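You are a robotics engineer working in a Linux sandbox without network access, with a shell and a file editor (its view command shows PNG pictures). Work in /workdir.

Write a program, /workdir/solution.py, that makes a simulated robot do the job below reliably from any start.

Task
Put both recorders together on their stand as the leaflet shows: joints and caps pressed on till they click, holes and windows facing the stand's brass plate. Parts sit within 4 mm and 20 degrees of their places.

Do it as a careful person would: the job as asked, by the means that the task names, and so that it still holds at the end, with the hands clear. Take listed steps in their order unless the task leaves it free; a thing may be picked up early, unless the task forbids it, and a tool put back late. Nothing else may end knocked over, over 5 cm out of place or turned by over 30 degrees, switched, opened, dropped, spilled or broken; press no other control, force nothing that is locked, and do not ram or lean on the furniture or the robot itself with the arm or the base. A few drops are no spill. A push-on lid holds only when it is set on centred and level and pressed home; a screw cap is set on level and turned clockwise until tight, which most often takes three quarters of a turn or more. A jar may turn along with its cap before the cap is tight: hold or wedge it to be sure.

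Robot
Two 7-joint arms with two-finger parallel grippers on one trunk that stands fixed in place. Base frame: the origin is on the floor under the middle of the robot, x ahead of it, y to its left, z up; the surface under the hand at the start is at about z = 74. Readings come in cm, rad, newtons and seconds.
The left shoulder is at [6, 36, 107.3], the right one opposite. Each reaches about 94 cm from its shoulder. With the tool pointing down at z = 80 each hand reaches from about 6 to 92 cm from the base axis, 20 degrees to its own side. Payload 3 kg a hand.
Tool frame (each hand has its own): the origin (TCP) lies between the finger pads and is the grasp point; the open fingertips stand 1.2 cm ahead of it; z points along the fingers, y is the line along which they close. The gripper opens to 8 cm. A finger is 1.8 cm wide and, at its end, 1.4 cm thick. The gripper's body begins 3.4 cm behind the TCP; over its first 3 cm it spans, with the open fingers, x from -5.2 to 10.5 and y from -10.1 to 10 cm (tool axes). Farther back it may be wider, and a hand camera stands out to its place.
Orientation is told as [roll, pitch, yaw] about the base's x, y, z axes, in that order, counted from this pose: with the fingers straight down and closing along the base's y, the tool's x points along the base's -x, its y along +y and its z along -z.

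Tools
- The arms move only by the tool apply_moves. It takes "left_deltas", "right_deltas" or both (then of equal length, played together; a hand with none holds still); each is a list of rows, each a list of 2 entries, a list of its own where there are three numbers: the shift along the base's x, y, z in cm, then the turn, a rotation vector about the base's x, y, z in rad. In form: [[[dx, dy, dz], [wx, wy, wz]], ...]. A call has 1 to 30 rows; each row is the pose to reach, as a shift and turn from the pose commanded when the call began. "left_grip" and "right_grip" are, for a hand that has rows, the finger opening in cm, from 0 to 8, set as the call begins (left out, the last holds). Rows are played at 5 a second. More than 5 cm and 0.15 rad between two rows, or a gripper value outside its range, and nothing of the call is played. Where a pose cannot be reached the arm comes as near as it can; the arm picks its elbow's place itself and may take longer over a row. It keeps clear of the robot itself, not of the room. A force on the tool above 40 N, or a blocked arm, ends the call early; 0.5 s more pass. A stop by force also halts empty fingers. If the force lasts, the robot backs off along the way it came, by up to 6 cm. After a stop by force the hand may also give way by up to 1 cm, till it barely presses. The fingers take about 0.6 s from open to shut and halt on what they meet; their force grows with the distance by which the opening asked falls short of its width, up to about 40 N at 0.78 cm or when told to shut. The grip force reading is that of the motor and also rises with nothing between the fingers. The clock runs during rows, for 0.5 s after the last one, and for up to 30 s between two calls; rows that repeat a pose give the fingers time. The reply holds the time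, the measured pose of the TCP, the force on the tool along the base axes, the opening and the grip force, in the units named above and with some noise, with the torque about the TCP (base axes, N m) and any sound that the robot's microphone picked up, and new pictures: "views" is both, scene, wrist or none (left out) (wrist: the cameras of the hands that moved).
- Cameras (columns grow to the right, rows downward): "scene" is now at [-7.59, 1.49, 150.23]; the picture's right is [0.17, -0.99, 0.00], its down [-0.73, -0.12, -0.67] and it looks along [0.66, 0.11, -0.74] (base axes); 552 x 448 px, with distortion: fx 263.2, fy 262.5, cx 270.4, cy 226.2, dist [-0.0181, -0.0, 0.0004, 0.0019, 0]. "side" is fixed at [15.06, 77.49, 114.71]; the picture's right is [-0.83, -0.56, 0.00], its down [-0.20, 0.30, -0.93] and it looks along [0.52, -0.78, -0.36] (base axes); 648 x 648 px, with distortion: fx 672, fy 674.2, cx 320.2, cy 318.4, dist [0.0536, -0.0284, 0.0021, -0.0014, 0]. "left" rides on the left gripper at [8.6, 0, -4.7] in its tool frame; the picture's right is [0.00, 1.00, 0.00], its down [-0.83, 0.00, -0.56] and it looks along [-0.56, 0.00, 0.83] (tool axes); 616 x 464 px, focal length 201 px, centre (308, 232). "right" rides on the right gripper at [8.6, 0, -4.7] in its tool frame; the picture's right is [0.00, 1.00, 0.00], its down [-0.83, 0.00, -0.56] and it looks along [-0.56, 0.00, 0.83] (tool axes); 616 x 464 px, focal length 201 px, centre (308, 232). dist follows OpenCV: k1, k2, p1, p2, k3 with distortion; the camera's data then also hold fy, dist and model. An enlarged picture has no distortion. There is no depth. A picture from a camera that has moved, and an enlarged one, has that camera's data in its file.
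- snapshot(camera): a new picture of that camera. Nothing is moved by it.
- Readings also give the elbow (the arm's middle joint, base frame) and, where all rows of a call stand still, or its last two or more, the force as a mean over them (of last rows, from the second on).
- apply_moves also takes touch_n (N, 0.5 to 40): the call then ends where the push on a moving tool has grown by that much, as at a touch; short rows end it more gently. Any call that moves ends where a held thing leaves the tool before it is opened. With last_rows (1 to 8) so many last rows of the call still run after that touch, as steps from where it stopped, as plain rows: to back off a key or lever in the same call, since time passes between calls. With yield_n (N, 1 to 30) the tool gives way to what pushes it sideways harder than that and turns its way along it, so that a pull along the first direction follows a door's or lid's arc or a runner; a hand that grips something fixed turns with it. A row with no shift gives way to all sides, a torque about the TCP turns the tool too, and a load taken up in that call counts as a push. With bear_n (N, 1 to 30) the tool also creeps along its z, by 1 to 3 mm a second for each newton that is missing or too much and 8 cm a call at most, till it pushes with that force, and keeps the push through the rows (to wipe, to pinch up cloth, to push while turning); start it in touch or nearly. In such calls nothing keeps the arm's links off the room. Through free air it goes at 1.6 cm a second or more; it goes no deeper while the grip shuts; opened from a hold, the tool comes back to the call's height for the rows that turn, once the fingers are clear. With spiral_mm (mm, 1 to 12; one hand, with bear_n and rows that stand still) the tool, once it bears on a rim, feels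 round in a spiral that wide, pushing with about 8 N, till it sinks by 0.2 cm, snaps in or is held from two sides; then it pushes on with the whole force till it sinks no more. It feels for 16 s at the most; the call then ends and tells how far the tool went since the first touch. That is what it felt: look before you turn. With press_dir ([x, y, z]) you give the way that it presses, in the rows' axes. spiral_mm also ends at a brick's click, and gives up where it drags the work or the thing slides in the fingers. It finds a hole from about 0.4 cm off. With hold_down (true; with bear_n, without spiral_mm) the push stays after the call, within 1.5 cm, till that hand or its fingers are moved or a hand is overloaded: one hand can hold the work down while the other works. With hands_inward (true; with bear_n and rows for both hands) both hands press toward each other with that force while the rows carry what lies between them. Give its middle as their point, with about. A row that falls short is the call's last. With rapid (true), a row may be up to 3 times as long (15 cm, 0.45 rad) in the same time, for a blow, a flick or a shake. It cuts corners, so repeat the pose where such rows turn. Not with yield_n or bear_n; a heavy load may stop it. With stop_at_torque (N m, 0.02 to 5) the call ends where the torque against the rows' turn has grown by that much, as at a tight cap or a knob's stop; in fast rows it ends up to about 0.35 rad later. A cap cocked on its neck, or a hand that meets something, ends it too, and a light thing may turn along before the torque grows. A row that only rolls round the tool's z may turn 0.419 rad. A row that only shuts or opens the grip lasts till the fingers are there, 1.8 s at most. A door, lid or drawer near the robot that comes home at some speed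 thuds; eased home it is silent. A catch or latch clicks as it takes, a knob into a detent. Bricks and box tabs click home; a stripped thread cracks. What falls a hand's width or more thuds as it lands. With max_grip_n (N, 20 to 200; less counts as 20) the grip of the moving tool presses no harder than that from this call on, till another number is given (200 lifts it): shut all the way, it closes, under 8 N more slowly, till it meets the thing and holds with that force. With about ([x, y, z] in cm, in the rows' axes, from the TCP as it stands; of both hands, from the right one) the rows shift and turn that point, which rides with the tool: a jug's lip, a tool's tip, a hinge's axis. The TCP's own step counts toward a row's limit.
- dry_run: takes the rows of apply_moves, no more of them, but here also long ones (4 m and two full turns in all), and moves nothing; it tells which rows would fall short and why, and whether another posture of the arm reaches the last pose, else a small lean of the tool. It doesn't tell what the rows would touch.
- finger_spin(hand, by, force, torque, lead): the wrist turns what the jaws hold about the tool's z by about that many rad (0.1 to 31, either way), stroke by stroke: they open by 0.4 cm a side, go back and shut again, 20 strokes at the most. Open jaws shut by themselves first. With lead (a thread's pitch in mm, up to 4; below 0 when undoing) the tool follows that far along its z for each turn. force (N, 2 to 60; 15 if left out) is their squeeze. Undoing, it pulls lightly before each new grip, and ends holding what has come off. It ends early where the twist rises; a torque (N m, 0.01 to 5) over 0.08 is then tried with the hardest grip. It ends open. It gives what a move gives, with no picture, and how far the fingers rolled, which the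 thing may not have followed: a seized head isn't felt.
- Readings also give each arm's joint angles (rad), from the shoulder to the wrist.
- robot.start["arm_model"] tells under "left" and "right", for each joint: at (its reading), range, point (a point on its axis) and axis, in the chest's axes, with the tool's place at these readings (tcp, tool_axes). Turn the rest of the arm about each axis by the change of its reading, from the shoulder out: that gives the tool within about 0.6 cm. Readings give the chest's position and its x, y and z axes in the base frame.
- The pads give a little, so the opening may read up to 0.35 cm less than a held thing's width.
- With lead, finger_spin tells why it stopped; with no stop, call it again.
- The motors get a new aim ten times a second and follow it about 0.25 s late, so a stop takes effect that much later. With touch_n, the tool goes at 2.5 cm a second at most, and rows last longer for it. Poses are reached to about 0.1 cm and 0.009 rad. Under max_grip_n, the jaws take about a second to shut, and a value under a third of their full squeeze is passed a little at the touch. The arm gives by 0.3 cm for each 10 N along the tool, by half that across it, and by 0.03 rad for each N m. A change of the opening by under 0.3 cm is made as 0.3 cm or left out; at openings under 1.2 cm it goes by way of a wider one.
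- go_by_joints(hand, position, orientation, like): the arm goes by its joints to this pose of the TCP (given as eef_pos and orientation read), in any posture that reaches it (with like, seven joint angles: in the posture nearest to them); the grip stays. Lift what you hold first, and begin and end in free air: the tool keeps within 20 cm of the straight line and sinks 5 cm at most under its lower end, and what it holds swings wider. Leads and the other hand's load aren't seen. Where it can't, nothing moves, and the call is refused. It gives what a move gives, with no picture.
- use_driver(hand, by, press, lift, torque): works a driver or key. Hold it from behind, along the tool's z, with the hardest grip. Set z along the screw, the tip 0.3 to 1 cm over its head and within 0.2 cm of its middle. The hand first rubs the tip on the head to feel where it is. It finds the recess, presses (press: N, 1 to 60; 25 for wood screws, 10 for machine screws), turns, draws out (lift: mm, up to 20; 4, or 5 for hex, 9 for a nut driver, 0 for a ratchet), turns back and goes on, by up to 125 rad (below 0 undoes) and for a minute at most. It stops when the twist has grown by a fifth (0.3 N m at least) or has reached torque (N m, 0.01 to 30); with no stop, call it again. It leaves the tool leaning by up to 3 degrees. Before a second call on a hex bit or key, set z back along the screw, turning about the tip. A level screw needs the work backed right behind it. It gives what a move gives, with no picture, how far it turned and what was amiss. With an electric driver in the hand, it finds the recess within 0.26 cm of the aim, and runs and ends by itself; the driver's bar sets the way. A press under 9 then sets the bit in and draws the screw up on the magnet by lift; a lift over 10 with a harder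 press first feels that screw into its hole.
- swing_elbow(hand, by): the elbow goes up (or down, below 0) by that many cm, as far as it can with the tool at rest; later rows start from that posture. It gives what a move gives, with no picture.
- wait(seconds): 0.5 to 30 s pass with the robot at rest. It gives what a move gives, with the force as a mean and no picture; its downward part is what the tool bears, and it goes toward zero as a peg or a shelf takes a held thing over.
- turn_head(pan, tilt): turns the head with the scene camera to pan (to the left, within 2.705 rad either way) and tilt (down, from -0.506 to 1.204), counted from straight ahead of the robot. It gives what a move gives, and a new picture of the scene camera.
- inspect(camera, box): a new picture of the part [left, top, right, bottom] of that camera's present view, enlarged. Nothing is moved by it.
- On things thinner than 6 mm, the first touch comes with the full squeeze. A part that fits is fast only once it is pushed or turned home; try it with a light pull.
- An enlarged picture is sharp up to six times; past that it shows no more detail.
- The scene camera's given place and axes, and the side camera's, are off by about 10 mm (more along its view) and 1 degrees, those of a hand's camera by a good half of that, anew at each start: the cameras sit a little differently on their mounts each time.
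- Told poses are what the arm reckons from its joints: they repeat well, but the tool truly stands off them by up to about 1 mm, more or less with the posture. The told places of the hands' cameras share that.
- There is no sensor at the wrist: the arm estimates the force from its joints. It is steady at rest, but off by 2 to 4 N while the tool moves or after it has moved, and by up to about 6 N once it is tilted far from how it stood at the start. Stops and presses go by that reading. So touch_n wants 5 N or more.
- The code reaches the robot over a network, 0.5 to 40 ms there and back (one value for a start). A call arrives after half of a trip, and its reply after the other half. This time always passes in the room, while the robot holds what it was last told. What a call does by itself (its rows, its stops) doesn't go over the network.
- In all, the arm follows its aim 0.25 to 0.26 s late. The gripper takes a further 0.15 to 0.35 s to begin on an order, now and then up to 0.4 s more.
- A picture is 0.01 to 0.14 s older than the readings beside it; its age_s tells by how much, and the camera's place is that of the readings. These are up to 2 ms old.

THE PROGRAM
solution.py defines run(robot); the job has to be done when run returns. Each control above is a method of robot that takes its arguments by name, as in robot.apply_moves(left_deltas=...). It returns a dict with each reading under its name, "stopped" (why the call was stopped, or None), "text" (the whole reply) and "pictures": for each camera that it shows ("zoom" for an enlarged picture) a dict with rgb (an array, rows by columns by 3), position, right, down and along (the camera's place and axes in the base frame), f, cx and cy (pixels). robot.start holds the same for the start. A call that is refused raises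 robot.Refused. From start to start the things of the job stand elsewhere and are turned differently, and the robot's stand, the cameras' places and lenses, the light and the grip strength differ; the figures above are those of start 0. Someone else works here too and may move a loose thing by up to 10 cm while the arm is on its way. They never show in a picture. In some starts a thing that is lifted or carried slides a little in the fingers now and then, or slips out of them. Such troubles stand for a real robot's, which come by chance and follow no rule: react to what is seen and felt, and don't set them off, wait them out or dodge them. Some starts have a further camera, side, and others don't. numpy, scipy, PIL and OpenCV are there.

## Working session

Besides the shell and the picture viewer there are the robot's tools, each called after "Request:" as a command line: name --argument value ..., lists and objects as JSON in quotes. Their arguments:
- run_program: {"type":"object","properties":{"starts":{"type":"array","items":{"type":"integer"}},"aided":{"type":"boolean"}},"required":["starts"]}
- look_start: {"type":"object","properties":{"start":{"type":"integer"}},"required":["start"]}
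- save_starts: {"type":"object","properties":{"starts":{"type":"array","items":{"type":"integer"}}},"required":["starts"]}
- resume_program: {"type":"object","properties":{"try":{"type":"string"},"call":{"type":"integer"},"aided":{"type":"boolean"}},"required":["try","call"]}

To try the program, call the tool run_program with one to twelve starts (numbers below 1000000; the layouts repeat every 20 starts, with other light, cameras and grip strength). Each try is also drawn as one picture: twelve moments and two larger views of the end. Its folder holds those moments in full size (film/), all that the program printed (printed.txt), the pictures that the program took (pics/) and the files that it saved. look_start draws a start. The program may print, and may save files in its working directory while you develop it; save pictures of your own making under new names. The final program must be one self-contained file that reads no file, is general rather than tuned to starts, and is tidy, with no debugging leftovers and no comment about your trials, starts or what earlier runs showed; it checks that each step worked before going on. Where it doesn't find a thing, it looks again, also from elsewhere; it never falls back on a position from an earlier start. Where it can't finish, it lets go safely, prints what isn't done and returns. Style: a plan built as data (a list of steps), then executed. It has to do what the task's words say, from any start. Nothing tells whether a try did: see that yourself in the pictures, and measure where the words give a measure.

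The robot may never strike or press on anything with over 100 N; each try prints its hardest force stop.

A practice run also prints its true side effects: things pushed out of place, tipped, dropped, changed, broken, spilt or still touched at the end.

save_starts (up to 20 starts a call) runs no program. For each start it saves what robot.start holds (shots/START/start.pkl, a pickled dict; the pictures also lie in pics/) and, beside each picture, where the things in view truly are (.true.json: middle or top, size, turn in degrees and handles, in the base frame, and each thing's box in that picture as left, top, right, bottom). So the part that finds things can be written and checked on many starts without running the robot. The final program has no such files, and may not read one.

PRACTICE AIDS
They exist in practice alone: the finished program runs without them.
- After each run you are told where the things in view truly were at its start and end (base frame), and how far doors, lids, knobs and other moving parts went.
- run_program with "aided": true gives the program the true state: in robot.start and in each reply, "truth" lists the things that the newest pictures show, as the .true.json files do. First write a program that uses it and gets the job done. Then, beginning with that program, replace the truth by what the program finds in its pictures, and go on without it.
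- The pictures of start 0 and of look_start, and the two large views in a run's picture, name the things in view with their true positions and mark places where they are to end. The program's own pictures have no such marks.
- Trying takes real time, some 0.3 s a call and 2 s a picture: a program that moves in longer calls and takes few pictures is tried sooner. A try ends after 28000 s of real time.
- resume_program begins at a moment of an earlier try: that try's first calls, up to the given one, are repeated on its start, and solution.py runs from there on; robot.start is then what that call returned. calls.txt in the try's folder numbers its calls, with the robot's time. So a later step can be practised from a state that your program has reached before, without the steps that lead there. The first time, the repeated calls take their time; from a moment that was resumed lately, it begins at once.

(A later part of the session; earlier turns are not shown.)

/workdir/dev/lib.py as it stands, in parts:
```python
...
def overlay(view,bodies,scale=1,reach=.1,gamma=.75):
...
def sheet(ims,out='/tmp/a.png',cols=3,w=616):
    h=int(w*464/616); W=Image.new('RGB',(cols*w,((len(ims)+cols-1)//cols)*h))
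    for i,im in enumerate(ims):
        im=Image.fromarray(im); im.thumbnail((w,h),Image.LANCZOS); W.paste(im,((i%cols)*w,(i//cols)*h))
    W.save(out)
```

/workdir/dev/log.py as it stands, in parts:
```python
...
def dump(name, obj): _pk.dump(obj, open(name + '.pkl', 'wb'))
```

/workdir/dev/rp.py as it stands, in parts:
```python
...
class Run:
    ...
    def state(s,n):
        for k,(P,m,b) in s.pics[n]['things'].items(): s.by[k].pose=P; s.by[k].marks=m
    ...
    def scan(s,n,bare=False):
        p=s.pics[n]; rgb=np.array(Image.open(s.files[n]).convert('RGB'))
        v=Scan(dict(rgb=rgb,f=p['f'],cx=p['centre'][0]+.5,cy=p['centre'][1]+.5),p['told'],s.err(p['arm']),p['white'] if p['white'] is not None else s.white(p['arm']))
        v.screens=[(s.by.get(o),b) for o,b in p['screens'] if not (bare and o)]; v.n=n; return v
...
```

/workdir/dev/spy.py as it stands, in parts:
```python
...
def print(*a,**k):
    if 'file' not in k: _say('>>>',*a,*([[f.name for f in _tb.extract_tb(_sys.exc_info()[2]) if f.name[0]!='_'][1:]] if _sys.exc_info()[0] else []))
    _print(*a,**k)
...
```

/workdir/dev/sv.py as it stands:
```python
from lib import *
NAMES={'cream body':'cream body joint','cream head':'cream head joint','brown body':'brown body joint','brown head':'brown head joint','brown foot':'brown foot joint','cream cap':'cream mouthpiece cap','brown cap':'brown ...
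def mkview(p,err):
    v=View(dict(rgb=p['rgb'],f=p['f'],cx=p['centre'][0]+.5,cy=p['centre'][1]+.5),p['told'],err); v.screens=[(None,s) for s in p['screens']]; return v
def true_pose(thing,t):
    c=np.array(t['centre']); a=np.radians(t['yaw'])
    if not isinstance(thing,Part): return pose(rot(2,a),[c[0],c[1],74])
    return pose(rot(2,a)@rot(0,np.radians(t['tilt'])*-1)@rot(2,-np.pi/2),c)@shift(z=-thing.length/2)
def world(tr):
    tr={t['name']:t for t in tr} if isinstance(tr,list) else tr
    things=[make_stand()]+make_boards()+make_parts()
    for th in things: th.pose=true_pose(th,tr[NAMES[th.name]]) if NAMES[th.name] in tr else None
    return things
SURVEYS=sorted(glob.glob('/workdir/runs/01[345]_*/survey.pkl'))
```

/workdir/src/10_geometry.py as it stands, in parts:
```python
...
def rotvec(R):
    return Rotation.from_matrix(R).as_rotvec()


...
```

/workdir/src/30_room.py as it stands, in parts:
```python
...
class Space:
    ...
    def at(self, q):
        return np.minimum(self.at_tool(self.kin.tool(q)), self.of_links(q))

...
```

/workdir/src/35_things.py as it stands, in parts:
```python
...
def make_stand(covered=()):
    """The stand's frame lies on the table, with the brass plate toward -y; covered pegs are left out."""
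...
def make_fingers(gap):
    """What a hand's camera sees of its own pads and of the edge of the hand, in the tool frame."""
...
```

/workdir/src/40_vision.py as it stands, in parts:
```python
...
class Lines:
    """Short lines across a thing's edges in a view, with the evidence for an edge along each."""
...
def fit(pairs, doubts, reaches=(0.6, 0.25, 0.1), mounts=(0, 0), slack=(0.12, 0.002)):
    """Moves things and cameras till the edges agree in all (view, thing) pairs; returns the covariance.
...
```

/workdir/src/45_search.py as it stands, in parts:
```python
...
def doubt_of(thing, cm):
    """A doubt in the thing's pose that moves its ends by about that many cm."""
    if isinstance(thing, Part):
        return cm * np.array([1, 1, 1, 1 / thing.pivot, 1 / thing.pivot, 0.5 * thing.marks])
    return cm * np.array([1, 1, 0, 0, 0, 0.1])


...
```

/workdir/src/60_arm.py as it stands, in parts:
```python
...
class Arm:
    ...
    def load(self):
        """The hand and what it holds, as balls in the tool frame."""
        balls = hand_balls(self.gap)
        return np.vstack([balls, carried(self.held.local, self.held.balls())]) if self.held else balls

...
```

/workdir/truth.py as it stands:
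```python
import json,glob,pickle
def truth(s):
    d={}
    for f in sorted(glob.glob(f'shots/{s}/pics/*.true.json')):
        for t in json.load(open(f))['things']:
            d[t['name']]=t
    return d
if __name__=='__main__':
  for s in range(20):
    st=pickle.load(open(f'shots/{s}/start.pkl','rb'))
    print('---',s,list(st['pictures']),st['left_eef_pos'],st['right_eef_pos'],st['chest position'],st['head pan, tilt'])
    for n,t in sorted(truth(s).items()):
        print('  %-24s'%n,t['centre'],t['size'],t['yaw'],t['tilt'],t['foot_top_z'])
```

```bash
cd /workdir/dev && cat lib.py fake.py && cat > c1.py <<'EOF'
"""how good is the camera calibration? compare with a fit of all pictures to the truth"""
from rp import *
def true_errors(R):
    out={}
    for arm in ('left','right'):
        err=R.err(arm); pairs=[]; doubts={}
        for n,p in R.pics.items():
            if p['arm']!=arm or 'look_at_fingers' in p['stack']: continue
            v=None
            for name,mk in (('stand',make_stand),):
                t=p['truth'].get(NAMES[name])
                if not t or n-t['n']>0: continue
                cov=[peg for peg,part in (('thin peg','cream body'),('thick peg','brown foot')) if p['things'][part][0] is not None and norm(p['things'][part][0][:2,3]-t['centre'][:2])<7]
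                th=make_stand(cov); th.pose=true_pose(th,t)
                v=R.scan(n); v.error=err; v.screens=[(o,b) for o,b in v.screens if o is not R.stand]
                if len(Lines(v,th,.5).points)>40: pairs.append((v,th))
        pairs=pairs[::max(1,len(pairs)//14)]
        # one thing object per pair is slow; keep doubts zero
        doubts={th:np.zeros(6) for _,th in pairs}
        e0=err.copy()
        fit(pairs,doubts,(1.2,.6,.3,.2),mounts=(.3,.012),slack=(0,0))
        out[arm]=(e0,err,len(pairs),np.mean([th.support for _,th in pairs]))
    return out
def diff(a,b): return np.array([norm((a-b)@[0,0,d,1]) for d in (10,25,50)])
if __name__=='__main__':
    for r in sys.argv[1:]:
        R=Run(r); o=true_errors(R); pickle.dump(o,open(R.d+'/trueerr.pkl','wb'))
        print(r[-8:],*['%s %s n%d s%.2f |'%(a[0],diff(e0,e).round(2),n,s) for a,(e0,e,n,s) in o.items()],flush=True)
EOF
export OMP_NUM_THREADS=1 OPENBLAS_NUM_THREADS=1; (python c1.py $(cd ../runs; ls -d 025_*) > /tmp/c1a.txt 2>&1 &) ; python c1.py $(cd ../runs; ls -d 026_*); sleep 5; cat /tmp/c1a.txt
```

```text
import glob,pickle,sys,time,warnings
warnings.simplefilter('ignore')
for _f in sorted(glob.glob('/workdir/src/[0-9]*.py')): exec(compile(open(_f).read(),_f,'exec'))
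from PIL import Image
np.set_printoptions(precision=3,suppress=True,linewidth=170)
def overlay(view,bodies,scale=1,reach=.1,gamma=.75):
    im=(255*(np.clip(view.rgb,0,255)/255.)**gamma).astype(np.uint8); im=cv2.resize(im,None,fx=scale,fy=scale,interpolation=cv2.INTER_CUBIC)
    for b in bodies:
        l=Lines(view,b,reach)
        if not len(l.points): continue
        off,tr=l.matched(np.zeros(len(l.points)),np.maximum(2.5,.035/l.size))
        for p,n,t in zip(l.start,l.normal,tr):
            a=((p+.5)*scale-.5); tt=n[::-1]*[1,-1]*2
            cv2.line(im,tuple(np.rint((a-tt)*16).astype(int)),tuple(np.rint((a+tt)*16).astype(int)),(0,255,0) if t>.2 else (255,0,0),1,cv2.LINE_AA,4)
    return im
def sheet(ims,out='/tmp/a.png',cols=3,w=616):
    h=int(w*464/616); W=Image.new('RGB',(cols*w,((len(ims)+cols-1)//cols)*h))
    for i,im in enumerate(ims):
        im=Image.fromarray(im); im.thumbnail((w,h),Image.LANCZOS); W.paste(im,((i%cols)*w,(i//cols)*h))
    W.save(out)
"""planning only: kinematic fake robot, truth in place of vision"""
from sv import *
import lib
sys.path.insert(0,'/workdir'); import os; os.chdir('/workdir')
from truth import truth
class Fake:
    class Refused(Exception): pass
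    def __init__(s,n):
        s.start=pickle.load(open(f'/workdir/shots/{n}/start.pkl','rb')); s.r={k:v for k,v in s.start.items() if k!='pictures'}; s.n=0; s.worst=9
    def set(s,h,P,q): s.r=dict(s.r); s.r[h+'_eef_pos']=P[:3,3].tolist(); s.r[h+'_orientation']=to_angles(P); s.r[h+'_joint angles']=list(q); s.n+=1; return s.r
    def go_by_joints(s,hand,position,orientation,like):
        arm=[a for a in s.cell.arms if a.name==hand][0]
        if arm.held: CARRY.append(arm.kin.tool(np.linspace(arm.q,like,12))[:,:3,3]-s.cell.middle)
        return s.set(hand,from_angles(position,orientation),like)
    def apply_moves(s,**k):
        arm=[a for a in s.cell.arms if a.name+'_deltas' in k][0]; d=k[arm.name+'_deltas'][-1]; P=arm.pose; P=pose(twist([0,0,0,*d[1]])[:3,:3]@P[:3,:3],P[:3,3]+d[0])
        q,ok=arm.kin.follow(arm.q,P)
        if not ok[0]: print('   glide fails')
        r=s.set(arm.name,P,q[0])
        if arm.name+'_grip' in k:
            g=k[arm.name+'_grip']
            if g==0: p=min((p for p in s.cell.parts if p.bearer is not s.cell.stand),key=lambda p:norm(p.middle-P[:3,3])-.5*p.length*(norm(np.cross(p.pose[:3,2],p.middle-P[:3,3]))<1)); g=p.width_at(inv(p.pose)@P)-.15
            r[arm.name+'_finger_gap']=g
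        return r
LOG=[]; CARRY=[]; TAKES=[]
def nofit(pairs,doubts,*a,**k):
    for t in doubts: t.tally=np.full((2,3),50.)
    return np.eye(12)*1e-8
def nopress(arm,seat,step,*a): arm.glide(seat); return step.clicks
lib.fit=nofit; lib.press=nopress; Arm.look=lambda a,*b,**k:type('S',(),dict(pose=a.pose@a.mount))()
def noexamine(c,part,*goal): part.marks=part.keyed; return [1]
Cell.examine=noexamine; Cell.watch_stand=lambda c,a:None
def gdesc(g): return 'z%.1f t%.0f a%.0f s%.1f'%(g[2,3],np.degrees(np.arcsin(-np.clip(g[2,2],-1,1))),np.degrees(np.arctan2(-g[1,2],-g[0,2])),np.hypot(*g[:2,3]))+(' ENDS' if held_by_ends(g) else '')
def spy(name,f):
    o=getattr(lib,name)
    def w(*a): LOG.append(f(*a)); return o(*a)
    setattr(lib,name,w)
spy('take',lambda a,p,g:TAKES.append(round(np.hypot(*g[:2,3]),1)) or 'take %s %s'%(a.name[0],gdesc(g))); spy('set_down',lambda a:'SETDOWN'); spy('mount',lambda a,st,pl,po,t:'mount'+'*'*(t and a.held.keyed))
def setup(n,rng=None):
    c=Cell(Fake(n)); c.robot.cell=c; tr=truth(n)
    for th in c.things: th.pose=true_pose(th,tr[NAMES[th.name]])
    x,y,_=c.middle=np.mean([b.middle for b in c.boards],0); c.room=c.furniture(74-BRUSH,x+16.3,y-63,y+75)
    for a in c.arms: a.park()
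    if rng: c.parts[3].pose=c.parts[3].pose@spin(rng.uniform(0,7))
    return c
if __name__=='__main__':
  for n in map(int,sys.argv[1:]):
    c=setup(n%20,np.random.default_rng(n)); print('layout',n)
    for st,part in zip(PLAN,c.parts):
      LOG.clear(); t0=time.time()
      try: lib.carry_out(c,st)
      except Trouble as e: print('  !!',e); part.bearer=None; part.pose=c.site(st)[1]; part.pass_to(c.stand)
      if len(LOG)>2 or time.time()-t0>5: print('  %-10s'%part.name,', '.join(LOG),' t %.1f'%(time.time()-t0),flush=True)
    print('  calls',c.robot.n)
start212 l [0.13 0.1  0.07] n16 s0.92 | r [0.08 0.08 0.09] n17 s0.90 |
start213 l [0.07 0.06 0.13] n16 s0.97 | r [0.81 0.76 0.96] n19 s0.72 |
start214 l [0.01 0.02 0.06] n17 s0.96 | r [0.41 0.29 0.21] n16 s0.96 |
start215 l [0.19 0.19 0.2 ] n16 s0.97 | r [0.16 0.18 0.27] n23 s0.92 |
start216 l [0.19 0.16 0.16] n15 s0.87 | r [0.09 0.09 0.1 ] n24 s0.94 |
start217 l [0.2  0.13 0.08] n17 s0.92 | r [0.12 0.1  0.08] n23 s0.89 |
start218 l [0.11 0.11 0.11] n25 s0.97 | r [0.16 0.17 0.19] n17 s0.90 |
start219 l [0.15 0.15 0.14] n26 s0.84 | r [0.15 0.15 0.15] n26 s0.95 |
start227 l [0.12 0.11 0.11] n25 s0.98 | r [0.13 0.12 0.12] n17 s0.97 |
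start230 l [0.23 0.23 0.23] n19 s0.96 | r [0.14 0.12 0.09] n26 s0.94 |
start232 l [0.19 0.18 0.17] n17 s0.87 | r [0.12 0.11 0.1 ] n17 s0.88 |
start235 l [0.38 0.36 0.36] n19 s0.85 | r [0.18 0.17 0.16] n25 s0.90 |
start200 l [0.12 0.1  0.07] n17 s0.95 | r [0.07 0.05 0.1 ] n14 s0.94 |
start201 l [0.12 0.1  0.09] n15 s0.85 | r [0.3  0.23 0.16] n21 s0.89 |
start202 l [0.08 0.08 0.09] n20 s0.90 | r [0.2  0.18 0.18] n19 s0.89 |
start203 l [0.13 0.11 0.12] n21 s0.95 | r [0.07 0.06 0.11] n20 s0.96 |
start204 l [0.04 0.05 0.05] n16 s0.86 | r [0.19 0.19 0.21] n17 s0.84 |
start205 l [0.11 0.11 0.13] n18 s0.96 | r [0.13 0.12 0.11] n25 s0.93 |
start206 l [0.03 0.06 0.13] n17 s0.92 | r [0.08 0.09 0.12] n14 s0.97 |
start207 l [0.41 0.38 0.35] n15 s0.80 | r [0.17 0.17 0.24] n15 s0.90 |
start208 l [0.13 0.14 0.18] n26 s0.95 | r [0.15 0.16 0.18] n21 s0.94 |
start209 l [0.17 0.15 0.16] n14 s0.90 | r [0.13 0.13 0.13] n21 s0.95 |
start210 l [0.11 0.09 0.11] n25 s0.97 | r [0.18 0.11 0.2 ] n26 s0.96 |
start211 l [0.13 0.12 0.13] n14 s0.96 | r [0.03 0.05 0.08] n20 s0.97 |
```

```bash
cd /workdir/dev && cat > c2.py <<'EOF'
from rp import *
R=Run(sys.argv[1]); o=pickle.load(open(R.d+'/trueerr.pkl','rb'))
for a,(e0,e,n,s) in o.items(): print(a,e0[:3,3],np.degrees(rotvec(e0[:3,:3])),'->',e[:3,3],np.degrees(rotvec(e[:3,:3])))
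ims=[]
for n,p in R.pics.items():
    if n>25: break
    print(n,p['arm'],p['stack'][-3:],p['error'][:3,3],np.degrees(rotvec(p['error'][:3,:3])),p['told'][:3,3].round(),p['told'][:3,0].round(2))
    if p['arm']!=sys.argv[2]: continue
    v=R.scan(n)
    if 'look_at_fingers' in p['stack']:
        f=make_fingers(p['gap']); f.pose=p['tool']; v.screens=[]; ims.append(overlay(v,[f]))
    else: R.state(30); ims.append(overlay(v,R.things))
sheet(ims,cols=2)
EOF
python c2.py 026_start213 right
```

```text
left [-0.378 -0.071  0.256] [-0.124  0.267  0.187] -> [-0.335  0.008  0.305] [0.103 0.22  0.318]
right [-0.037  0.508  0.059] [-0.28   0.211 -0.973] -> [ 0.446  0.721 -0.694] [ 0.343 -0.906 -0.855]
5 left ['run', 'get_bearings', 'look_at_fingers'] [0. 0. 0.] [0. 0. 0.] [ 31.  38. 117.] [0.   1.   0.01]
7 left ['run', 'get_bearings', 'look_at_fingers'] [0. 0. 0.] [0. 0. 0.] [ 31.  38. 117.] [0.   1.   0.01]
10 right ['run', 'get_bearings', 'look_at_fingers'] [0. 0. 0.] [0. 0. 0.] [ 31. -38. 117.] [0.   1.   0.01]
12 right ['run', 'get_bearings', 'look_at_fingers'] [0. 0. 0.] [0. 0. 0.] [ 31. -38. 117.] [0.   1.   0.01]
14 left ['get_bearings', 'overview', 'look'] [-0.329 -0.03   0.283] [-0.126  0.217  0.278] [ 56.  24. 121.] [-0.98 -0.14 -0.16]
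16 left ['get_bearings', 'overview', 'look'] [-0.329 -0.03   0.283] [-0.126  0.217  0.278] [ 29.  14. 129.] [-0.4   0.91 -0.13]
19 right ['get_bearings', 'overview', 'look'] [0.096 0.554 0.092] [-0.233 -0.159 -0.494] [ 54. -25. 133.] [0.98 0.05 0.18]
21 right ['get_bearings', 'overview', 'look'] [0.096 0.554 0.092] [-0.233 -0.159 -0.494] [ 25.  -1. 154.] [0.79 0.56 0.24]
22 left ['make_way', 'watch_stand', 'look'] [-0.378 -0.071  0.256] [-0.124  0.267  0.187] [ 31.  38. 117.] [0. 1. 0.]
25 right ['examine', 'close_up', 'look'] [-0.037  0.508  0.059] [-0.28   0.211 -0.973] [ 69. -34.  92.] [ 0.48 -0.81 -0.33]
```

View /tmp/a.png

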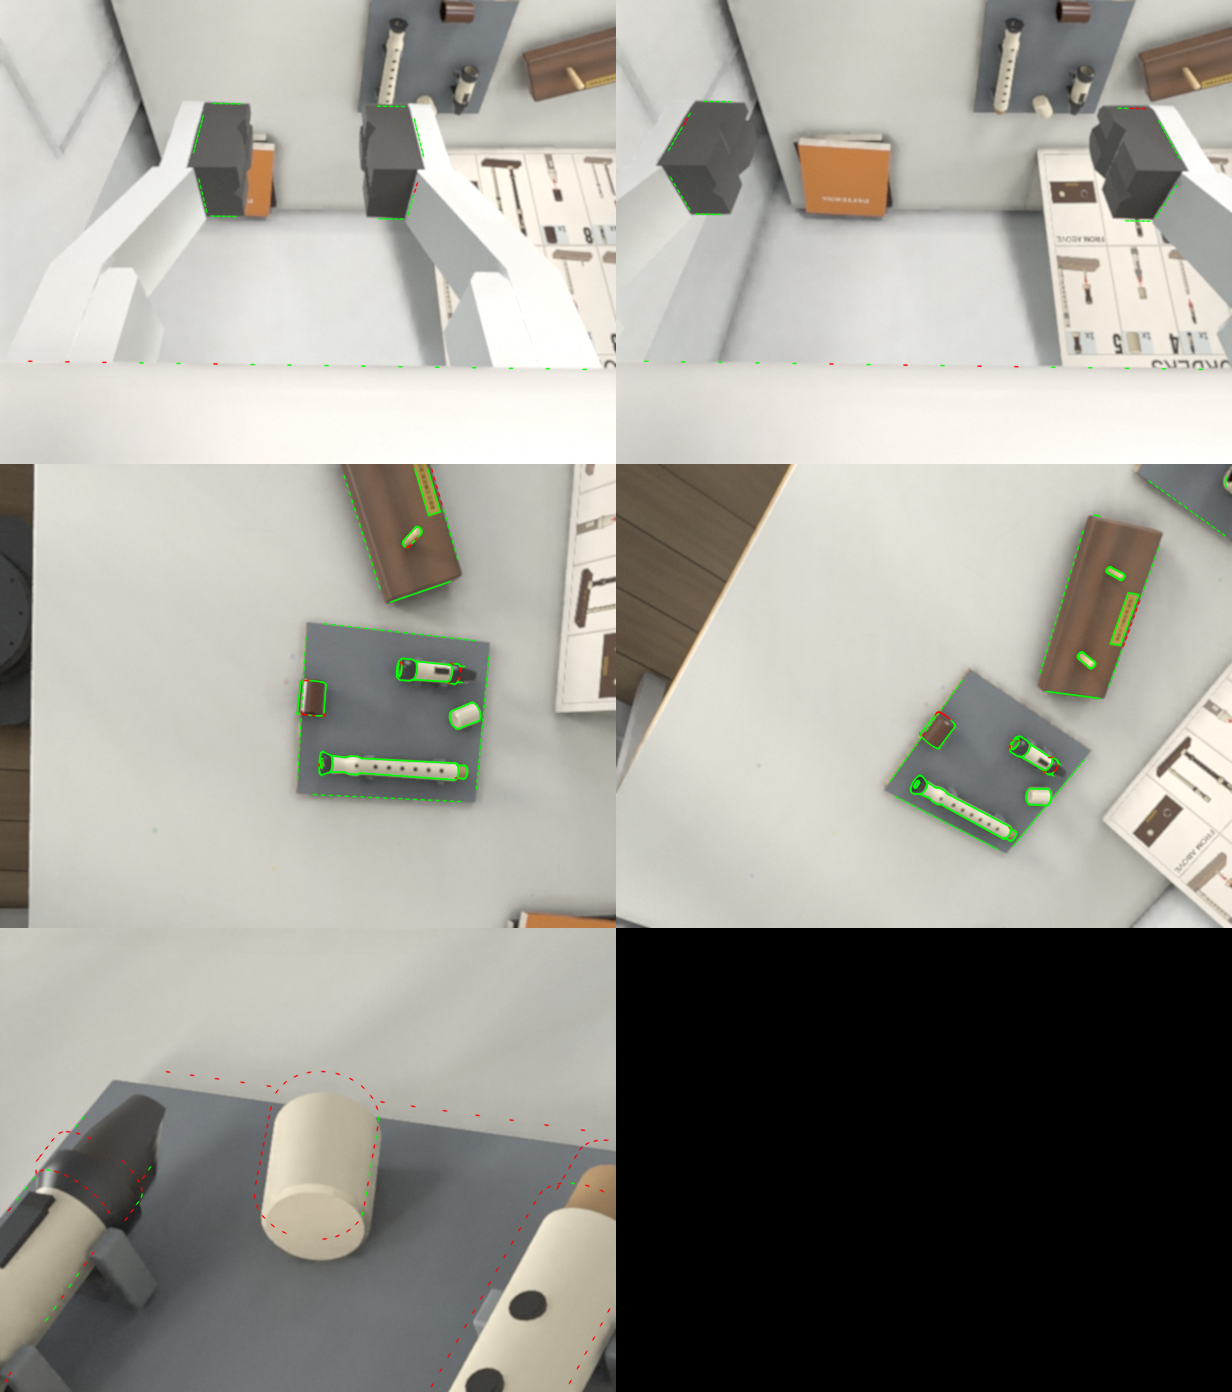

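```bash
cd /workdir/dev && cat > c3.py <<'EOF'
"""calibration variants, judged by the stand's error in later single pictures"""
from rp import *
def stand_at(p):
    t=p['truth'].get(NAMES['stand'])
    if not t: return None
    cov=[peg for peg,part in (('thin peg','cream body'),('thick peg','brown foot')) if p['things'][part][0] is not None and norm(p['things'][part][0][:2,3]-t['centre'][:2])<7]
    th=make_stand(cov); th.pose=true_pose(th,t); return th
def judge(R,arm,err,ns):
    out=[]
    for n in ns:
        p=R.pics[n]; th=stand_at(p); v=R.scan(n); v.error=err.copy(); v.screens=[(o,b) for o,b in v.screens if o is not R.stand]
        P=th.pose; fit([(v,th)],{th:doubt_of(th,.4)},(1.2,.6,.3,.15))
        if th.support>.8: out.append(norm((th.pose-P)[:2,3]))
    return np.array(out)
def calibrate(R,extra,mounts=(.2,.012)):
    errs={a:[p['error'] for p in R.pics.values() if p['arm']==a and 'overview' in p['stack']][0].copy() for a in ('left','right')}
    ov=[n for n,p in R.pics.items() if 'get_bearings' in p['stack'] and 'overview' in p['stack']][-4:]
    first=min(n for n in R.pics if n>ov[-1]); R.state(first); fixtures=[R.stand,*R.boards]
    fingers=[]; scans=[]
    for n,p in R.pics.items():
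        if 'look_at_fingers' in p['stack']:
            v=R.scan(n); v.error=errs[p['arm']]; v.screens=[]; f=make_fingers(p['gap']); f.pose=p['tool']; fingers.append((v,f))
    for n in ov+extra: v=R.scan(n); v.error=errs[R.pics[n]['arm']]; scans.append(v)
    doubts={t:doubt_of(t,.4) for t in fixtures}; doubts.update({t:np.repeat([.04,.001],3) for _,t in fingers})
    C=fit(fingers+list(product(scans,fixtures)),doubts,(1.6,1.2,.8,.8,.4,.2),mounts=mounts,slack=(0,0))
    return errs
if __name__=='__main__':
  for r in sys.argv[1:]:
    R=Run(r); t0=R.pics[max(n for n,p in R.pics.items() if 'get_bearings' in p['stack'])]['truth'][NAMES['stand']]['centre']
    same=lambda p:norm(np.subtract(p['truth'][NAMES['stand']]['centre'],t0))<.15
    parked=[next((n for n,p in R.pics.items() if p['arm']==a and 'make_way' in p['stack'] and same(p)),None) for a in ('left','right')]
    if None in parked: continue
    variants=[{a:R.err(a) for a in ('left','right')},calibrate(R,parked)]
    s=r[-8:]
    for a in ('left','right'):
        ns=[n for n,p in R.pics.items() if p['arm']==a and n>30 and 'make_way' not in p['stack'] and p['truth'][NAMES['stand']]['n']==n]
        ns=[n for n in ns if len(Lines(R.scan(n,True),stand_at(R.pics[n]),.5).points)>110]; ns=ns[::max(1,len(ns)//10)]
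        s+=' | '+a[0]+' %d'%len(ns)
        for v in variants: e=judge(R,a,v[a],ns); s+='  %.2f/%.2f(%d)'%(np.sqrt(np.mean(e**2)),e.max(initial=0),len(e))
        s+=' '+str(np.degrees(rotvec((inv(variants[0][a])@variants[1][a])[:3,:3])).round(1))
    print(s,flush=True)
EOF
export OMP_NUM_THREADS=1 OPENBLAS_NUM_THREADS=1; (python c3.py $(cd ../runs; ls -d 025_*) > /tmp/c1a.txt 2>&1 &) ; python c3.py $(cd ../runs; ls -d 026_*); sleep 5; cat /tmp/c1a.txt
```

```text
start212 | l 8  0.08/0.14(8)  0.12/0.16(8) [-0.1 -0.   0. ] | r 1  0.11/0.11(1)  0.07/0.07(1) [-0.  0.  0.]
start213 | l 17  0.26/0.46(17)  0.14/0.26(17) [ 0.  -0.   0.2] | r 11  0.90/1.28(8)  0.45/0.78(8) [ 0.2 -0.3  0.1]
start214 | l 2  0.11/0.13(2)  0.14/0.15(2) [-0.1 -0.  -0. ] | r 10  0.35/0.59(10)  0.19/0.40(10) [-0.  -0.   0.1]
start215 | l 8  0.23/0.36(8)  0.10/0.20(8) [-0.1  0.2 -0. ] | r 8  0.33/0.45(8)  0.20/0.30(8) [-0.1 -0.2  0.1]
start216 | l 4  0.25/0.31(4)  0.16/0.19(4) [ 0.   0.1 -0. ] | r 3  0.16/0.25(3)  0.15/0.18(3) [-0.  0. -0.]
start217 | l 6  0.16/0.22(6)  0.12/0.18(6) [-0.1 -0.1  0.2] | r 1  0.21/0.21(1)  0.17/0.17(1) [ 0. -0.  0.]
start218 | l 4  0.19/0.28(4)  0.10/0.17(4) [-0.  -0.   0.1] | r 3  0.27/0.27(3)  0.18/0.19(3) [ 0.  -0.   0.1]
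start219 | l 5  0.33/0.52(4)  0.33/0.69(5) [0.2 0.  0.1] | r 7  0.20/0.28(7)  0.09/0.12(7) [ 0.1 -0.  -0. ]
start227 | l 2  0.20/0.20(2)  0.13/0.14(2) [-0.1 -0.   0.1] | r 3  0.25/0.38(3)  0.06/0.10(3) [-0.  0.  0.]
start230 | l 3  0.23/0.32(3)  0.12/0.17(3) [-0.   0.1  0.1] | r 4  0.14/0.18(4)  0.10/0.14(4) [-0.   0.1 -0.1]
start232 | l 8  0.14/0.18(8)  0.11/0.18(8) [-0.1  0.1 -0. ] | r 0  nan/0.00(0)  nan/0.00(0) [-0.   0.1 -0.1]
start235 | l 11  0.20/0.42(11)  0.17/0.43(11) [ 0.1  0.1 -0.2] | r 4  0.09/0.15(4)  0.10/0.20(4) [-0.   0.  -0.1]
start200 | l 2  0.19/0.19(1)  0.13/0.16(2) [-0.  -0.1  0.1] | r 7  0.19/0.27(7)  0.33/0.44(7) [ 0.1 -0.1  0.3]
start201 | l 9  0.14/0.25(7)  0.12/0.22(6) [0. 0. 0.] | r 4  0.22/0.27(4)  0.18/0.22(4) [-0.1  0.1 -0.1]
start202 | l 8  0.19/0.31(8)  0.26/0.34(8) [-0. -0.  0.] | r 2  0.26/0.32(2)  0.27/0.31(2) [0.  0.  0.1]
start203 | l 5  0.14/0.21(5)  0.07/0.08(5) [0.  0.1 0.1] | r 1  0.19/0.19(1)  0.00/0.00(1) [ 0.  -0.1  0.1]
start204 | l 9  0.24/0.38(9)  0.23/0.36(9) [-0.1 -0.  -0. ] | r 5  0.20/0.26(5)  0.11/0.18(5) [-0.  -0.   0.1]
start205 | l 9  0.24/0.34(9)  0.09/0.14(8) [0.1 0.  0.1] | r 2  0.35/0.36(2)  0.16/0.18(2) [-0.   0.  -0.1]
start206 | l 4  0.16/0.20(4)  0.04/0.06(4) [ 0.1  0.1 -0.1] | r 0  nan/0.00(0)  nan/0.00(0) [ 0.1 -0.   0.1]
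start207 | l 5  0.38/0.47(5)  0.25/0.29(5) [-0.1 -0.1  0.4] | r 4  0.31/0.40(4)  0.14/0.20(4) [ 0.1 -0.2  0.2]
start208 | l 5  0.26/0.37(5)  0.13/0.16(5) [0.1 0.  0. ] | r 5  0.40/0.57(5)  0.18/0.32(5) [ 0. -0.  0.]
start209 | l 7  0.22/0.33(7)  0.19/0.33(7) [-0.   0.1 -0.1] | r 2  0.22/0.30(2)  0.04/0.05(2) [-0.   0.   0.1]
start210 | l 3  0.21/0.21(3)  0.17/0.23(3) [-0.1  0.  -0.1] | r 3  0.37/0.42(3)  0.09/0.12(3) [-0.2  0.2 -0.3]
start211 | l 3  0.31/0.37(3)  0.11/0.16(3) [0.  0.1 0. ] | r 2  0.35/0.37(2)  0.18/0.19(2) [-0.   0.1 -0.1]
```

```bash
cd /workdir/dev && cat > c4.py <<'EOF'
from c3 import *
allr=[]
for r in sys.argv[1:]:
    R=Run(r); t0=R.pics[max(n for n,p in R.pics.items() if 'get_bearings' in p['stack'])]['truth'][NAMES['stand']]['centre']
    same=lambda p:norm(np.subtract(p['truth'][NAMES['stand']]['centre'],t0))<.15
    parked=[next((n for n,p in R.pics.items() if p['arm']==a and 'make_way' in p['stack'] and same(p)),None) for a in ('left','right')]
    if None in parked: continue
    NS={}
    for a in ('left','right'):
        ns=[n for n,p in R.pics.items() if p['arm']==a and n>30 and 'make_way' not in p['stack'] and p['truth'][NAMES['stand']]['n']==n and same(p)]
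        NS[a]=[n for n in ns if len(Lines(R.scan(n,True),stand_at(R.pics[n]),.5).points)>90]
    more=[n for a in NS for n in NS[a][::2][:3]]
    variants=[{a:R.err(a) for a in ('left','right')},calibrate(R,parked),calibrate(R,parked+more)]
    s=r[-8:]
    for a in ('left','right'):
        ns=[n for n in NS[a] if n not in more][:8]
        if not ns: continue
        s+=' | '+a[0]+' %d'%len(ns); row=[]
        for v in variants: e=judge(R,a,v[a],ns); s+='  %.2f/%.2f'%(np.sqrt(np.mean(e**2)),e.max(initial=0)); row.append(np.sqrt(np.mean(e**2)))
        s+=' '+str(np.degrees(rotvec((inv(variants[0][a])@variants[2][a])[:3,:3])).round(1)); allr.append(row)
    print(s,flush=True)
print(np.nanmean(allr,0))
EOF
export OMP_NUM_THREADS=1 OPENBLAS_NUM_THREADS=1; (python c4.py $(cd ../runs; ls -d 025_*) > /tmp/c1a.txt 2>&1 &) ; python c4.py $(cd ../runs; ls -d 026_*); sleep 15; cat /tmp/c1a.txt
```

```text
start212 | l 6  0.10/0.15  0.12/0.16  0.14/0.22 [-0.  -0.   0.1] | r 1  0.11/0.11  0.07/0.07  0.05/0.05 [-0.   0.1  0. ]
start213 | l 8  0.16/0.37  0.10/0.26  0.13/0.20 [ 0.  -0.   0.1] | r 8  0.79/1.11  0.46/0.78  0.46/0.69 [ 0.3 -0.5  0.1]
start214 | l 2  0.10/0.13  0.11/0.15  0.19/0.22 [-0.   0.   0.1] | r 7  0.31/0.43  0.15/0.25  0.13/0.22 [-0.1 -0.   0.2]
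start215 | l 6  0.18/0.36  0.14/0.20  0.14/0.25 [-0.   0.2 -0.1] | r 5  0.37/0.45  0.21/0.30  0.15/0.21 [-0.2 -0.1  0. ]
start216 | l 2  0.26/0.31  0.18/0.19  0.13/0.15 [-0.1  0.1 -0. ] | r 2  0.08/0.11  0.15/0.18  0.09/0.13 [ 0.  -0.   0.1]
start217 | l 6  0.16/0.22  0.11/0.14  0.12/0.16 [-0.  -0.1  0.1]
start218 | l 3  0.17/0.20  0.07/0.10  0.04/0.06 [-0.  -0.   0.1] | r 1  0.26/0.26  0.17/0.17  0.08/0.08 [-0.  -0.   0.1]
start219 | l 3  0.38/0.52  0.41/0.69  0.43/0.74 [ 0.1 -0.   0.1] | r 5  0.21/0.28  0.09/0.12  0.12/0.21 [ 0. -0. -0.]
start227 | l 2  0.20/0.20  0.15/0.15  0.08/0.09 [-0.1  0.   0.1] | r 4  0.15/0.20  0.10/0.17  0.12/0.19 [-0.  -0.1  0.1]
start230 | l 3  0.20/0.26  0.09/0.11  0.10/0.12 [ 0.  -0.   0.1] | r 2  0.11/0.12  0.08/0.09  0.12/0.15 [-0.1  0.1 -0.1]
start232 | l 7  0.14/0.18  0.11/0.18  0.12/0.18 [-0.1  0.  -0. ] | r 2  0.21/0.22  0.10/0.10  0.09/0.09 [-0.   0.1 -0.1]
start235 | l 8  0.21/0.42  0.19/0.43  0.18/0.46 [ 0.1  0.1 -0.2] | r 3  0.10/0.15  0.12/0.20  0.10/0.15 [ 0.  0. -0.]
[0.216 0.151 0.143]
start200 | l 1  nan/0.00  0.16/0.16  nan/0.00 [-0.  -0.1  0.2] | r 5  0.17/0.27  0.33/0.44  0.18/0.29 [ 0.1 -0.1  0.2]
start201 | l 8  0.21/0.40  0.18/0.32  0.08/0.12 [0.  0.  0.1] | r 2  0.22/0.25  0.18/0.20  0.10/0.11 [-0.1  0.1 -0.2]
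start202 | l 8  0.17/0.27  0.19/0.27  0.16/0.22 [-0.1 -0.1  0.1] | r 1  0.32/0.32  0.31/0.31  0.16/0.16 [0.  0.  0.1]
start203 | l 6  0.21/0.29  0.11/0.16  0.10/0.15 [0.1 0.1 0.1] | r 2  0.17/0.18  0.05/0.06  0.05/0.06 [ 0.  -0.1  0.1]
start204 | l 8  0.22/0.38  0.20/0.36  0.23/0.33 [-0.2 -0.  -0. ] | r 4  0.21/0.35  0.09/0.13  0.09/0.14 [-0.  -0.   0.1]
start205 | l 8  0.19/0.30  0.14/0.28  0.15/0.26 [ 0.1 -0.   0.1] | r 6  0.19/0.34  0.11/0.18  0.10/0.17 [-0.  0. -0.]
start206 | l 3  0.11/0.16  0.05/0.06  0.06/0.06 [ 0.   0.  -0.1]
start207 | l 7  0.44/0.58  0.28/0.36  0.29/0.38 [-0.  -0.2  0.4] | r 4  0.25/0.39  0.13/0.20  0.14/0.18 [ 0.1 -0.1  0.1]
start208 | l 3  0.23/0.34  0.13/0.15  0.10/0.12 [0.  0.1 0.1] | r 4  0.40/0.57  0.19/0.32  0.18/0.31 [ 0.  -0.1  0. ]
start209 | l 5  0.20/0.26  0.16/0.20  0.14/0.17 [-0.1 -0.  -0. ] | r 3  0.22/0.30  0.09/0.12  0.07/0.09 [-0.   0.   0.2]
start210 | l 2  0.17/0.21  0.19/0.23  0.20/0.23 [-0.1  0.  -0.1] | r 1  0.34/0.34  0.04/0.04  0.06/0.06 [-0.2  0.2 -0.3]
start211 | l 5  0.24/0.37  0.16/0.21  0.12/0.15 [0.  0.1 0. ] | r 1  0.34/0.34  0.17/0.17  0.10/0.10 [ 0.1  0.1 -0.1]
[0.237 0.158 0.131]
```

```bash
cd /workdir/dev && cat > c5.py <<'EOF'
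from c3 import *
R=Run(sys.argv[1]); a=sys.argv[2]
ns=[n for n,p in R.pics.items() if p['arm']==a and 'look_at_fingers' not in p['stack'] and p['truth'][NAMES['stand']]['n']==n]
ns=[n for n in ns if len(Lines(R.scan(n,True),stand_at(R.pics[n]),.5).points)>90]
rows=[]
for n in ns:
    p=R.pics[n]; th=stand_at(p); v=R.scan(n); v.screens=[(o,b) for o,b in v.screens if o is not R.stand]; P=th.pose
    fit([(v,th)],{th:doubt_of(th,.5)},(1.6,1.2,.8,.6,.3,.15))
    C=inv(v.pose); print(n,p['stack'][-3:-1],'d %.0f'%norm(at(C,P[:3,3])),'s %.2f'%th.support,(th.pose-P)[:2,3].round(2),'in cam',(C[:3,:3]@(th.pose-P)[:3,3]).round(2),'at',at(C,P[:3,3]).round(),p['truth'][NAMES['stand']]['centre'],p['truth'][NAMES['stand']]['yaw'])
err=R.err(a); pairs=[]
for n in ns[::2]:
    th=stand_at(R.pics[n]); v=R.scan(n); v.error=err; v.screens=[(o,b) for o,b in v.screens if o is not R.stand]; pairs.append((v,th))
for k in range(4):
    fit(pairs,{th:np.zeros(6) for _,th in pairs},(1.6,1.2,.6,.3,.2),mounts=(.3,.012),slack=(0,0))
    print(err[:3,3],np.degrees(rotvec(err[:3,:3])),np.round([th.support for _,th in pairs],2))
EOF
python c5.py 026_start213 right
```

```text
19 ['get_bearings', 'overview'] d 68 s 0.91 [0.12 0.08] in cam [ 0.12 -0.07  0.01] at [  9. -34.  58.] [71.4, 2.6, 76.9] 114.0
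21 ['get_bearings', 'overview'] d 93 s 0.95 [0.13 0.05] in cam [0.13 0.01 0.04] at [ 20. -30.  85.] [71.4, 2.6, 76.9] 114.0
34 ['make_way', 'watch_stand'] d 71 s 0.83 [0.48 1.11] in cam [1.1  0.42 0.27] at [40.  9. 58.] [71.4, 2.6, 76.9] 114.0
99 ['make_way', 'watch_stand'] d 71 s 0.83 [0.4  0.95] in cam [0.94 0.34 0.23] at [40.  8. 58.] [71.4, 2.6, 76.9] 114.0
111 ['make_way', 'watch_stand'] d 71 s 0.85 [0.62 1.13] in cam [1.12 0.53 0.36] at [40.  8. 58.] [71.4, 2.6, 76.9] 114.0
112 ['make_way', 'watch_stand'] d 71 s 0.86 [0.59 1.15] in cam [1.14 0.5  0.34] at [40.  8. 58.] [71.4, 2.6, 76.9] 114.0
115 ['mount', 'watch_stand'] d 71 s 0.85 [0.6  1.12] in cam [1.11 0.51 0.35] at [40.  8. 58.] [71.4, 2.6, 76.9] 114.0
126 ['mount', 'measure_joint'] d 38 s 0.90 [-0.18 -0.14] in cam [ 0.09  0.14 -0.16] at [ 2.  3. 38.] [71.4, 2.6, 76.9] 114.0
130 ['mount', 'measure_joint'] d 34 s 0.89 [-0.02  0.01] in cam [ 0.    0.02 -0.01] at [ 10. -10.  31.] [71.4, 2.6, 76.9] 114.0
142 ['survey', 'overview'] d 59 s 0.94 [-0.25  0.68] in cam [-0.14  0.7   0.13] at [-19.   8.  56.] [71.4, 2.6, 76.9] 114.0
145 ['survey', 'overview'] d 60 s 0.97 [-0.37  0.64] in cam [ 0.27  0.64 -0.25] at [-6. 15. 58.] [71.4, 2.6, 76.9] 114.0
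147 ['make_way', 'watch_stand'] d 71 s 0.84 [0.35 0.9 ] in cam [0.89 0.29 0.2 ] at [40.  8. 58.] [71.4, 2.6, 76.9] 114.0
150 ['mount', 'watch_stand'] d 71 s 0.85 [0.47 0.99] in cam [0.98 0.41 0.27] at [40.  9. 58.] [71.4, 2.6, 76.9] 114.0
161 ['mount', 'measure_joint'] d 35 s 0.83 [-0.33 -0.01] in cam [-0.04  0.19 -0.27] at [ 3.  2. 35.] [71.4, 2.6, 76.9] 114.0
177 ['make_way', 'watch_stand'] d 71 s 0.30 [-0.63  1.02] in cam [ 1.03 -0.51 -0.36] at [40.  8. 58.] [71.4, 2.6, 76.9] 114.0
189 ['examine', 'close_up'] d 58 s 0.79 [0.74 1.02] in cam [0.01 0.56 1.13] at [-3. -2. 58.] [71.4, 2.6, 76.9] 114.0
196 ['make_way', 'watch_stand'] d 71 s 0.81 [0.29 0.99] in cam [0.98 0.26 0.16] at [41.  8. 58.] [71.4, 2.6, 76.9] 114.0
208 ['make_way', 'watch_stand'] d 71 s 0.75 [0.41 1.02] in cam [1.01 0.36 0.23] at [41.  9. 58.] [71.4, 2.6, 76.9] 114.0
211 ['mount', 'watch_stand'] d 71 s 0.82 [0.52 0.98] in cam [0.98 0.45 0.29] at [41.  9. 58.] [71.4, 2.6, 76.9] 114.0
226 ['mount', 'measure_joint'] d 40 s 0.82 [0.75 0.23] in cam [0.34 0.2  0.67] at [-9. -2. 39.] [71.4, 2.6, 76.9] 114.0
238 ['deliver', 'mount'] d 40 s 0.76 [0.87 0.26] in cam [0.39 0.24 0.78] at [-9. -2. 39.] [71.4, 2.6, 76.9] 114.0
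281 ['make_way', 'watch_stand'] d 71 s 0.81 [0.38 0.94] in cam [0.94 0.33 0.22] at [40.  9. 58.] [71.4, 2.6, 76.9] 114.0
287 ['mount', 'watch_stand'] d 71 s 0.81 [0.44 0.98] in cam [0.97 0.38 0.25] at [40.  9. 58.] [71.4, 2.6, 76.9] 114.0
365 ['make_way', 'watch_stand'] d 71 s 0.82 [0.51 0.9 ] in cam [0.9  0.43 0.29] at [40.  8. 58.] [71.4, 2.6, 76.9] 114.0
376 ['make_way', 'watch_stand'] d 71 s 0.81 [0.53 0.94] in cam [0.93 0.45 0.3 ] at [40.  8. 58.] [71.4, 2.6, 76.9] 114.0
389 ['make_way', 'watch_stand'] d 71 s 0.84 [0.52 0.97] in cam [0.96 0.45 0.3 ] at [40.  8. 58.] [71.4, 2.6, 76.9] 114.0
393 ['mount', 'watch_stand'] d 71 s 0.78 [0.54 1.  ] in cam [0.99 0.46 0.31] at [40.  8. 58.] [71.4, 2.6, 76.9] 114.0
400 ['mount', 'measure_joint'] d 30 s 0.76 [0.02 0.08] in cam [ 0.   -0.01  0.08] at [  4. -11.  28.] [71.4, 2.6, 76.9] 114.0
421 ['make_way', 'watch_stand'] d 71 s 0.82 [0.45 0.98] in cam [0.97 0.38 0.26] at [40.  9. 58.] [71.4, 2.6, 76.9] 114.0
429 ['make_way', 'watch_stand'] d 71 s 0.78 [0.38 0.91] in cam [0.91 0.32 0.22] at [40.  9. 58.] [71.4, 2.6, 76.9] 114.0
499 ['make_way', 'watch_stand'] d 71 s 0.80 [0.29 0.81] in cam [0.8  0.26 0.17] at [40.  9. 58.] [71.4, 2.6, 76.9] 114.0
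506 ['make_way', 'watch_stand'] d 71 s 0.78 [0.48 0.92] in cam [0.91 0.42 0.28] at [40.  9. 58.] [71.4, 2.6, 76.9] 114.0
[-0.45   0.926  0.128] [ 0.604  0.106 -0.778] [0.58 0.79 0.85 0.83 0.2  0.76 0.83 0.62 0.72 0.82 0.96 0.84 0.87 0.83 0.84 0.75]
[-0.467  0.937  0.148] [ 0.616  0.128 -0.776] [0.57 0.79 0.85 0.83 0.2  0.77 0.83 0.61 0.73 0.83 0.96 0.83 0.87 0.83 0.84 0.75]
[-0.473  0.939  0.155] [ 0.618  0.136 -0.776] [0.58 0.79 0.84 0.83 0.2  0.77 0.83 0.61 0.73 0.83 0.96 0.83 0.86 0.83 0.84 0.75]
[-0.478  0.941  0.162] [ 0.62   0.143 -0.776] [0.58 0.79 0.84 0.83 0.2  0.77 0.83 0.61 0.73 0.82 0.96 0.83 0.86 0.84 0.84 0.75]
```

```bash
cd /workdir/runs/026_start213/pics && ls | head -12; for f in $(ls *.json | grep -v true | head -6); do echo $f; cat $f | tr -d ' \n' | cut -c1-700; echo; done; f=$(ls *zoom.json | sed -n 14p); echo $f; cat $f | tr -d ' \n' | cut -c1-900; echo; cd /workdir; python - <<'EOF'
import pickle,glob
for f in sorted(glob.glob('shots/*/start.pkl'))[:20]:
    s=pickle.load(open(f,'rb')); print(f,[{k:v for k,v in s['pictures'][a].items() if k not in('rgb','position','right','down','along')} for a in('left','right')])
EOF
```

```text
000_left.json
000_left.png
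000_right.json
000_right.png
000_scene.json
000_scene.png
000_side.json
000_side.png
006_zoom.json
006_zoom.png
008_zoom.json
008_zoom.png
000_left.json
{"position":[43.26,34.13,110.54],"right":[-0.0001,1.0,0.0001],"down":[0.827,0.0,0.5622],"along":[0.5622,0.0002,-0.827],"f":201.1,"cx":308.0,"cy":232.0,"age_s":0.113}

000_right.json
{"position":[51.42,-24.67,105.09],"right":[0.0042,1.0,0.0011],"down":[0.8265,-0.0041,0.5629],"along":[0.5629,-0.0014,-0.8265],"f":201.1,"cx":308.0,"cy":232.0,"age_s":0.113}

000_scene.json
{"position":[-6.6,1.15,151.9],"right":[0.1159,-0.9933,0.0],"down":[-0.6032,-0.0704,-0.7945],"along":[0.7891,0.0921,-0.6073],"f":265.0,"cx":270.4,"cy":226.2,"fy":264.3,"dist":[-0.0181,-0.0,0.0004,0.0019,0],"model":"radial","age_s":0.109}

000_side.json
{"position":[27.11,70.94,107.65],"right":[-0.8197,-0.5727,0.0],"down":[-0.1563,0.2237,-0.962],"along":[0.551,-0.7886,-0.2729],"f":713.0,"cx":320.2,"cy":318.4,"fy":715.4,"dist":[0.0536,-0.0284,0.0021,-0.0014,0],"model":"radial","age_s":0.123}

006_zoom.json
{"position":[31.4,38.07,117.1],"right":[0.0016,1.0,0.0067],"down":[0.826,-0.0051,0.5636],"along":[0.5637,0.0047,-0.826],"f":412.9,"cx":308.0,"cy":-12.4,"age_s":0.111}

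008_zoom.json
{"position":[31.41,38.07,117.1],"right":[0.0016,1.0,0.0067],"down":[0.826,-0.0051,0.5637],"along":[0.5637,0.0046,-0.826],"f":412.9,"cx":308.0,"cy":-12.4,"age_s":0.125}

051_zoom.json
{"position":[86.36,28.64,93.65],"right":[-0.0165,-0.9833,0.1815],"down":[-0.5972,0.1554,0.7869],"along":[-0.8019,-0.0954,-0.5898],"f":1146.9,"cx":285.2,"cy":394.6,"age_s":0.124}

shots/0/start.pkl [{'f': 201.1, 'cx': 308.0, 'cy': 232.0, 'age_s': 0.019}, {'f': 201.1, 'cx': 308.0, 'cy': 232.0, 'age_s': 0.036}]
shots/1/start.pkl [{'f': 201.1, 'cx': 308.0, 'cy': 232.0, 'age_s': 0.051}, {'f': 201.1, 'cx': 308.0, 'cy': 232.0, 'age_s': 0.053}]
shots/10/start.pkl [{'f': 201.1, 'cx': 308.0, 'cy': 232.0, 'age_s': 0.021}, {'f': 201.1, 'cx': 308.0, 'cy': 232.0, 'age_s': 0.044}]
shots/11/start.pkl [{'f': 201.1, 'cx': 308.0, 'cy': 232.0, 'age_s': 0.091}, {'f': 201.1, 'cx': 308.0, 'cy': 232.0, 'age_s': 0.114}]
shots/12/start.pkl [{'f': 201.1, 'cx': 308.0, 'cy': 232.0, 'age_s': 0.048}, {'f': 201.1, 'cx': 308.0, 'cy': 232.0, 'age_s': 0.038}]
shots/13/start.pkl [{'f': 201.1, 'cx': 308.0, 'cy': 232.0, 'age_s': 0.031}, {'f': 201.1, 'cx': 308.0, 'cy': 232.0, 'age_s': 0.046}]
shots/14/start.pkl [{'f': 201.1, 'cx': 308.0, 'cy': 232.0, 'age_s': 0.086}, {'f': 201.1, 'cx': 308.0, 'cy': 232.0, 'age_s': 0.106}]
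shots/15/start.pkl [{'f': 201.1, 'cx': 308.0, 'cy': 232.0, 'age_s': 0.038}, {'f': 201.1, 'cx': 308.0, 'cy': 232.0, 'age_s': 0.028}]
shots/16/start.pkl [{'f': 201.1, 'cx': 308.0, 'cy': 232.0, 'age_s': 0.028}, {'f': 201.1, 'cx': 308.0, 'cy': 232.0, 'age_s': 0.027}]
shots/17/start.pkl [{'f': 201.1, 'cx': 308.0, 'cy': 232.0, 'age_s': 0.034}, {'f': 201.1, 'cx': 308.0, 'cy': 232.0, 'age_s': 0.04}]
shots/18/start.pkl [{'f': 201.1, 'cx': 308.0, 'cy': 232.0, 'age_s': 0.094}, {'f': 201.1, 'cx': 308.0, 'cy': 232.0, 'age_s': 0.093}]
shots/19/start.pkl [{'f': 201.1, 'cx': 308.0, 'cy': 232.0, 'age_s': 0.084}, {'f': 201.1, 'cx': 308.0, 'cy': 232.0, 'age_s': 0.1}]
shots/2/start.pkl [{'f': 201.1, 'cx': 308.0, 'cy': 232.0, 'age_s': 0.046}, {'f': 201.1, 'cx': 308.0, 'cy': 232.0, 'age_s': 0.022}]
shots/3/start.pkl [{'f': 201.1, 'cx': 308.0, 'cy': 232.0, 'age_s': 0.123}, {'f': 201.1, 'cx': 308.0, 'cy': 232.0, 'age_s': 0.119}]
shots/4/start.pkl [{'f': 201.1, 'cx': 308.0, 'cy': 232.0, 'age_s': 0.033}, {'f': 201.1, 'cx': 308.0, 'cy': 232.0, 'age_s': 0.047}]
shots/5/start.pkl [{'f': 201.1, 'cx': 308.0, 'cy': 232.0, 'age_s': 0.044}, {'f': 201.1, 'cx': 308.0, 'cy': 232.0, 'age_s': 0.035}]
shots/6/start.pkl [{'f': 201.1, 'cx': 308.0, 'cy': 232.0, 'age_s': 0.024}, {'f': 201.1, 'cx': 308.0, 'cy': 232.0, 'age_s': 0.026}]
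shots/7/start.pkl [{'f': 201.1, 'cx': 308.0, 'cy': 232.0, 'age_s': 0.03}, {'f': 201.1, 'cx': 308.0, 'cy': 232.0, 'age_s': 0.021}]
shots/8/start.pkl [{'f': 201.1, 'cx': 308.0, 'cy': 232.0, 'age_s': 0.041}, {'f': 201.1, 'cx': 308.0, 'cy': 232.0, 'age_s': 0.049}]
shots/9/start.pkl [{'f': 201.1, 'cx': 308.0, 'cy': 232.0, 'age_s': 0.13}, {'f': 201.1, 'cx': 308.0, 'cy': 232.0, 'age_s': 0.129}]
```

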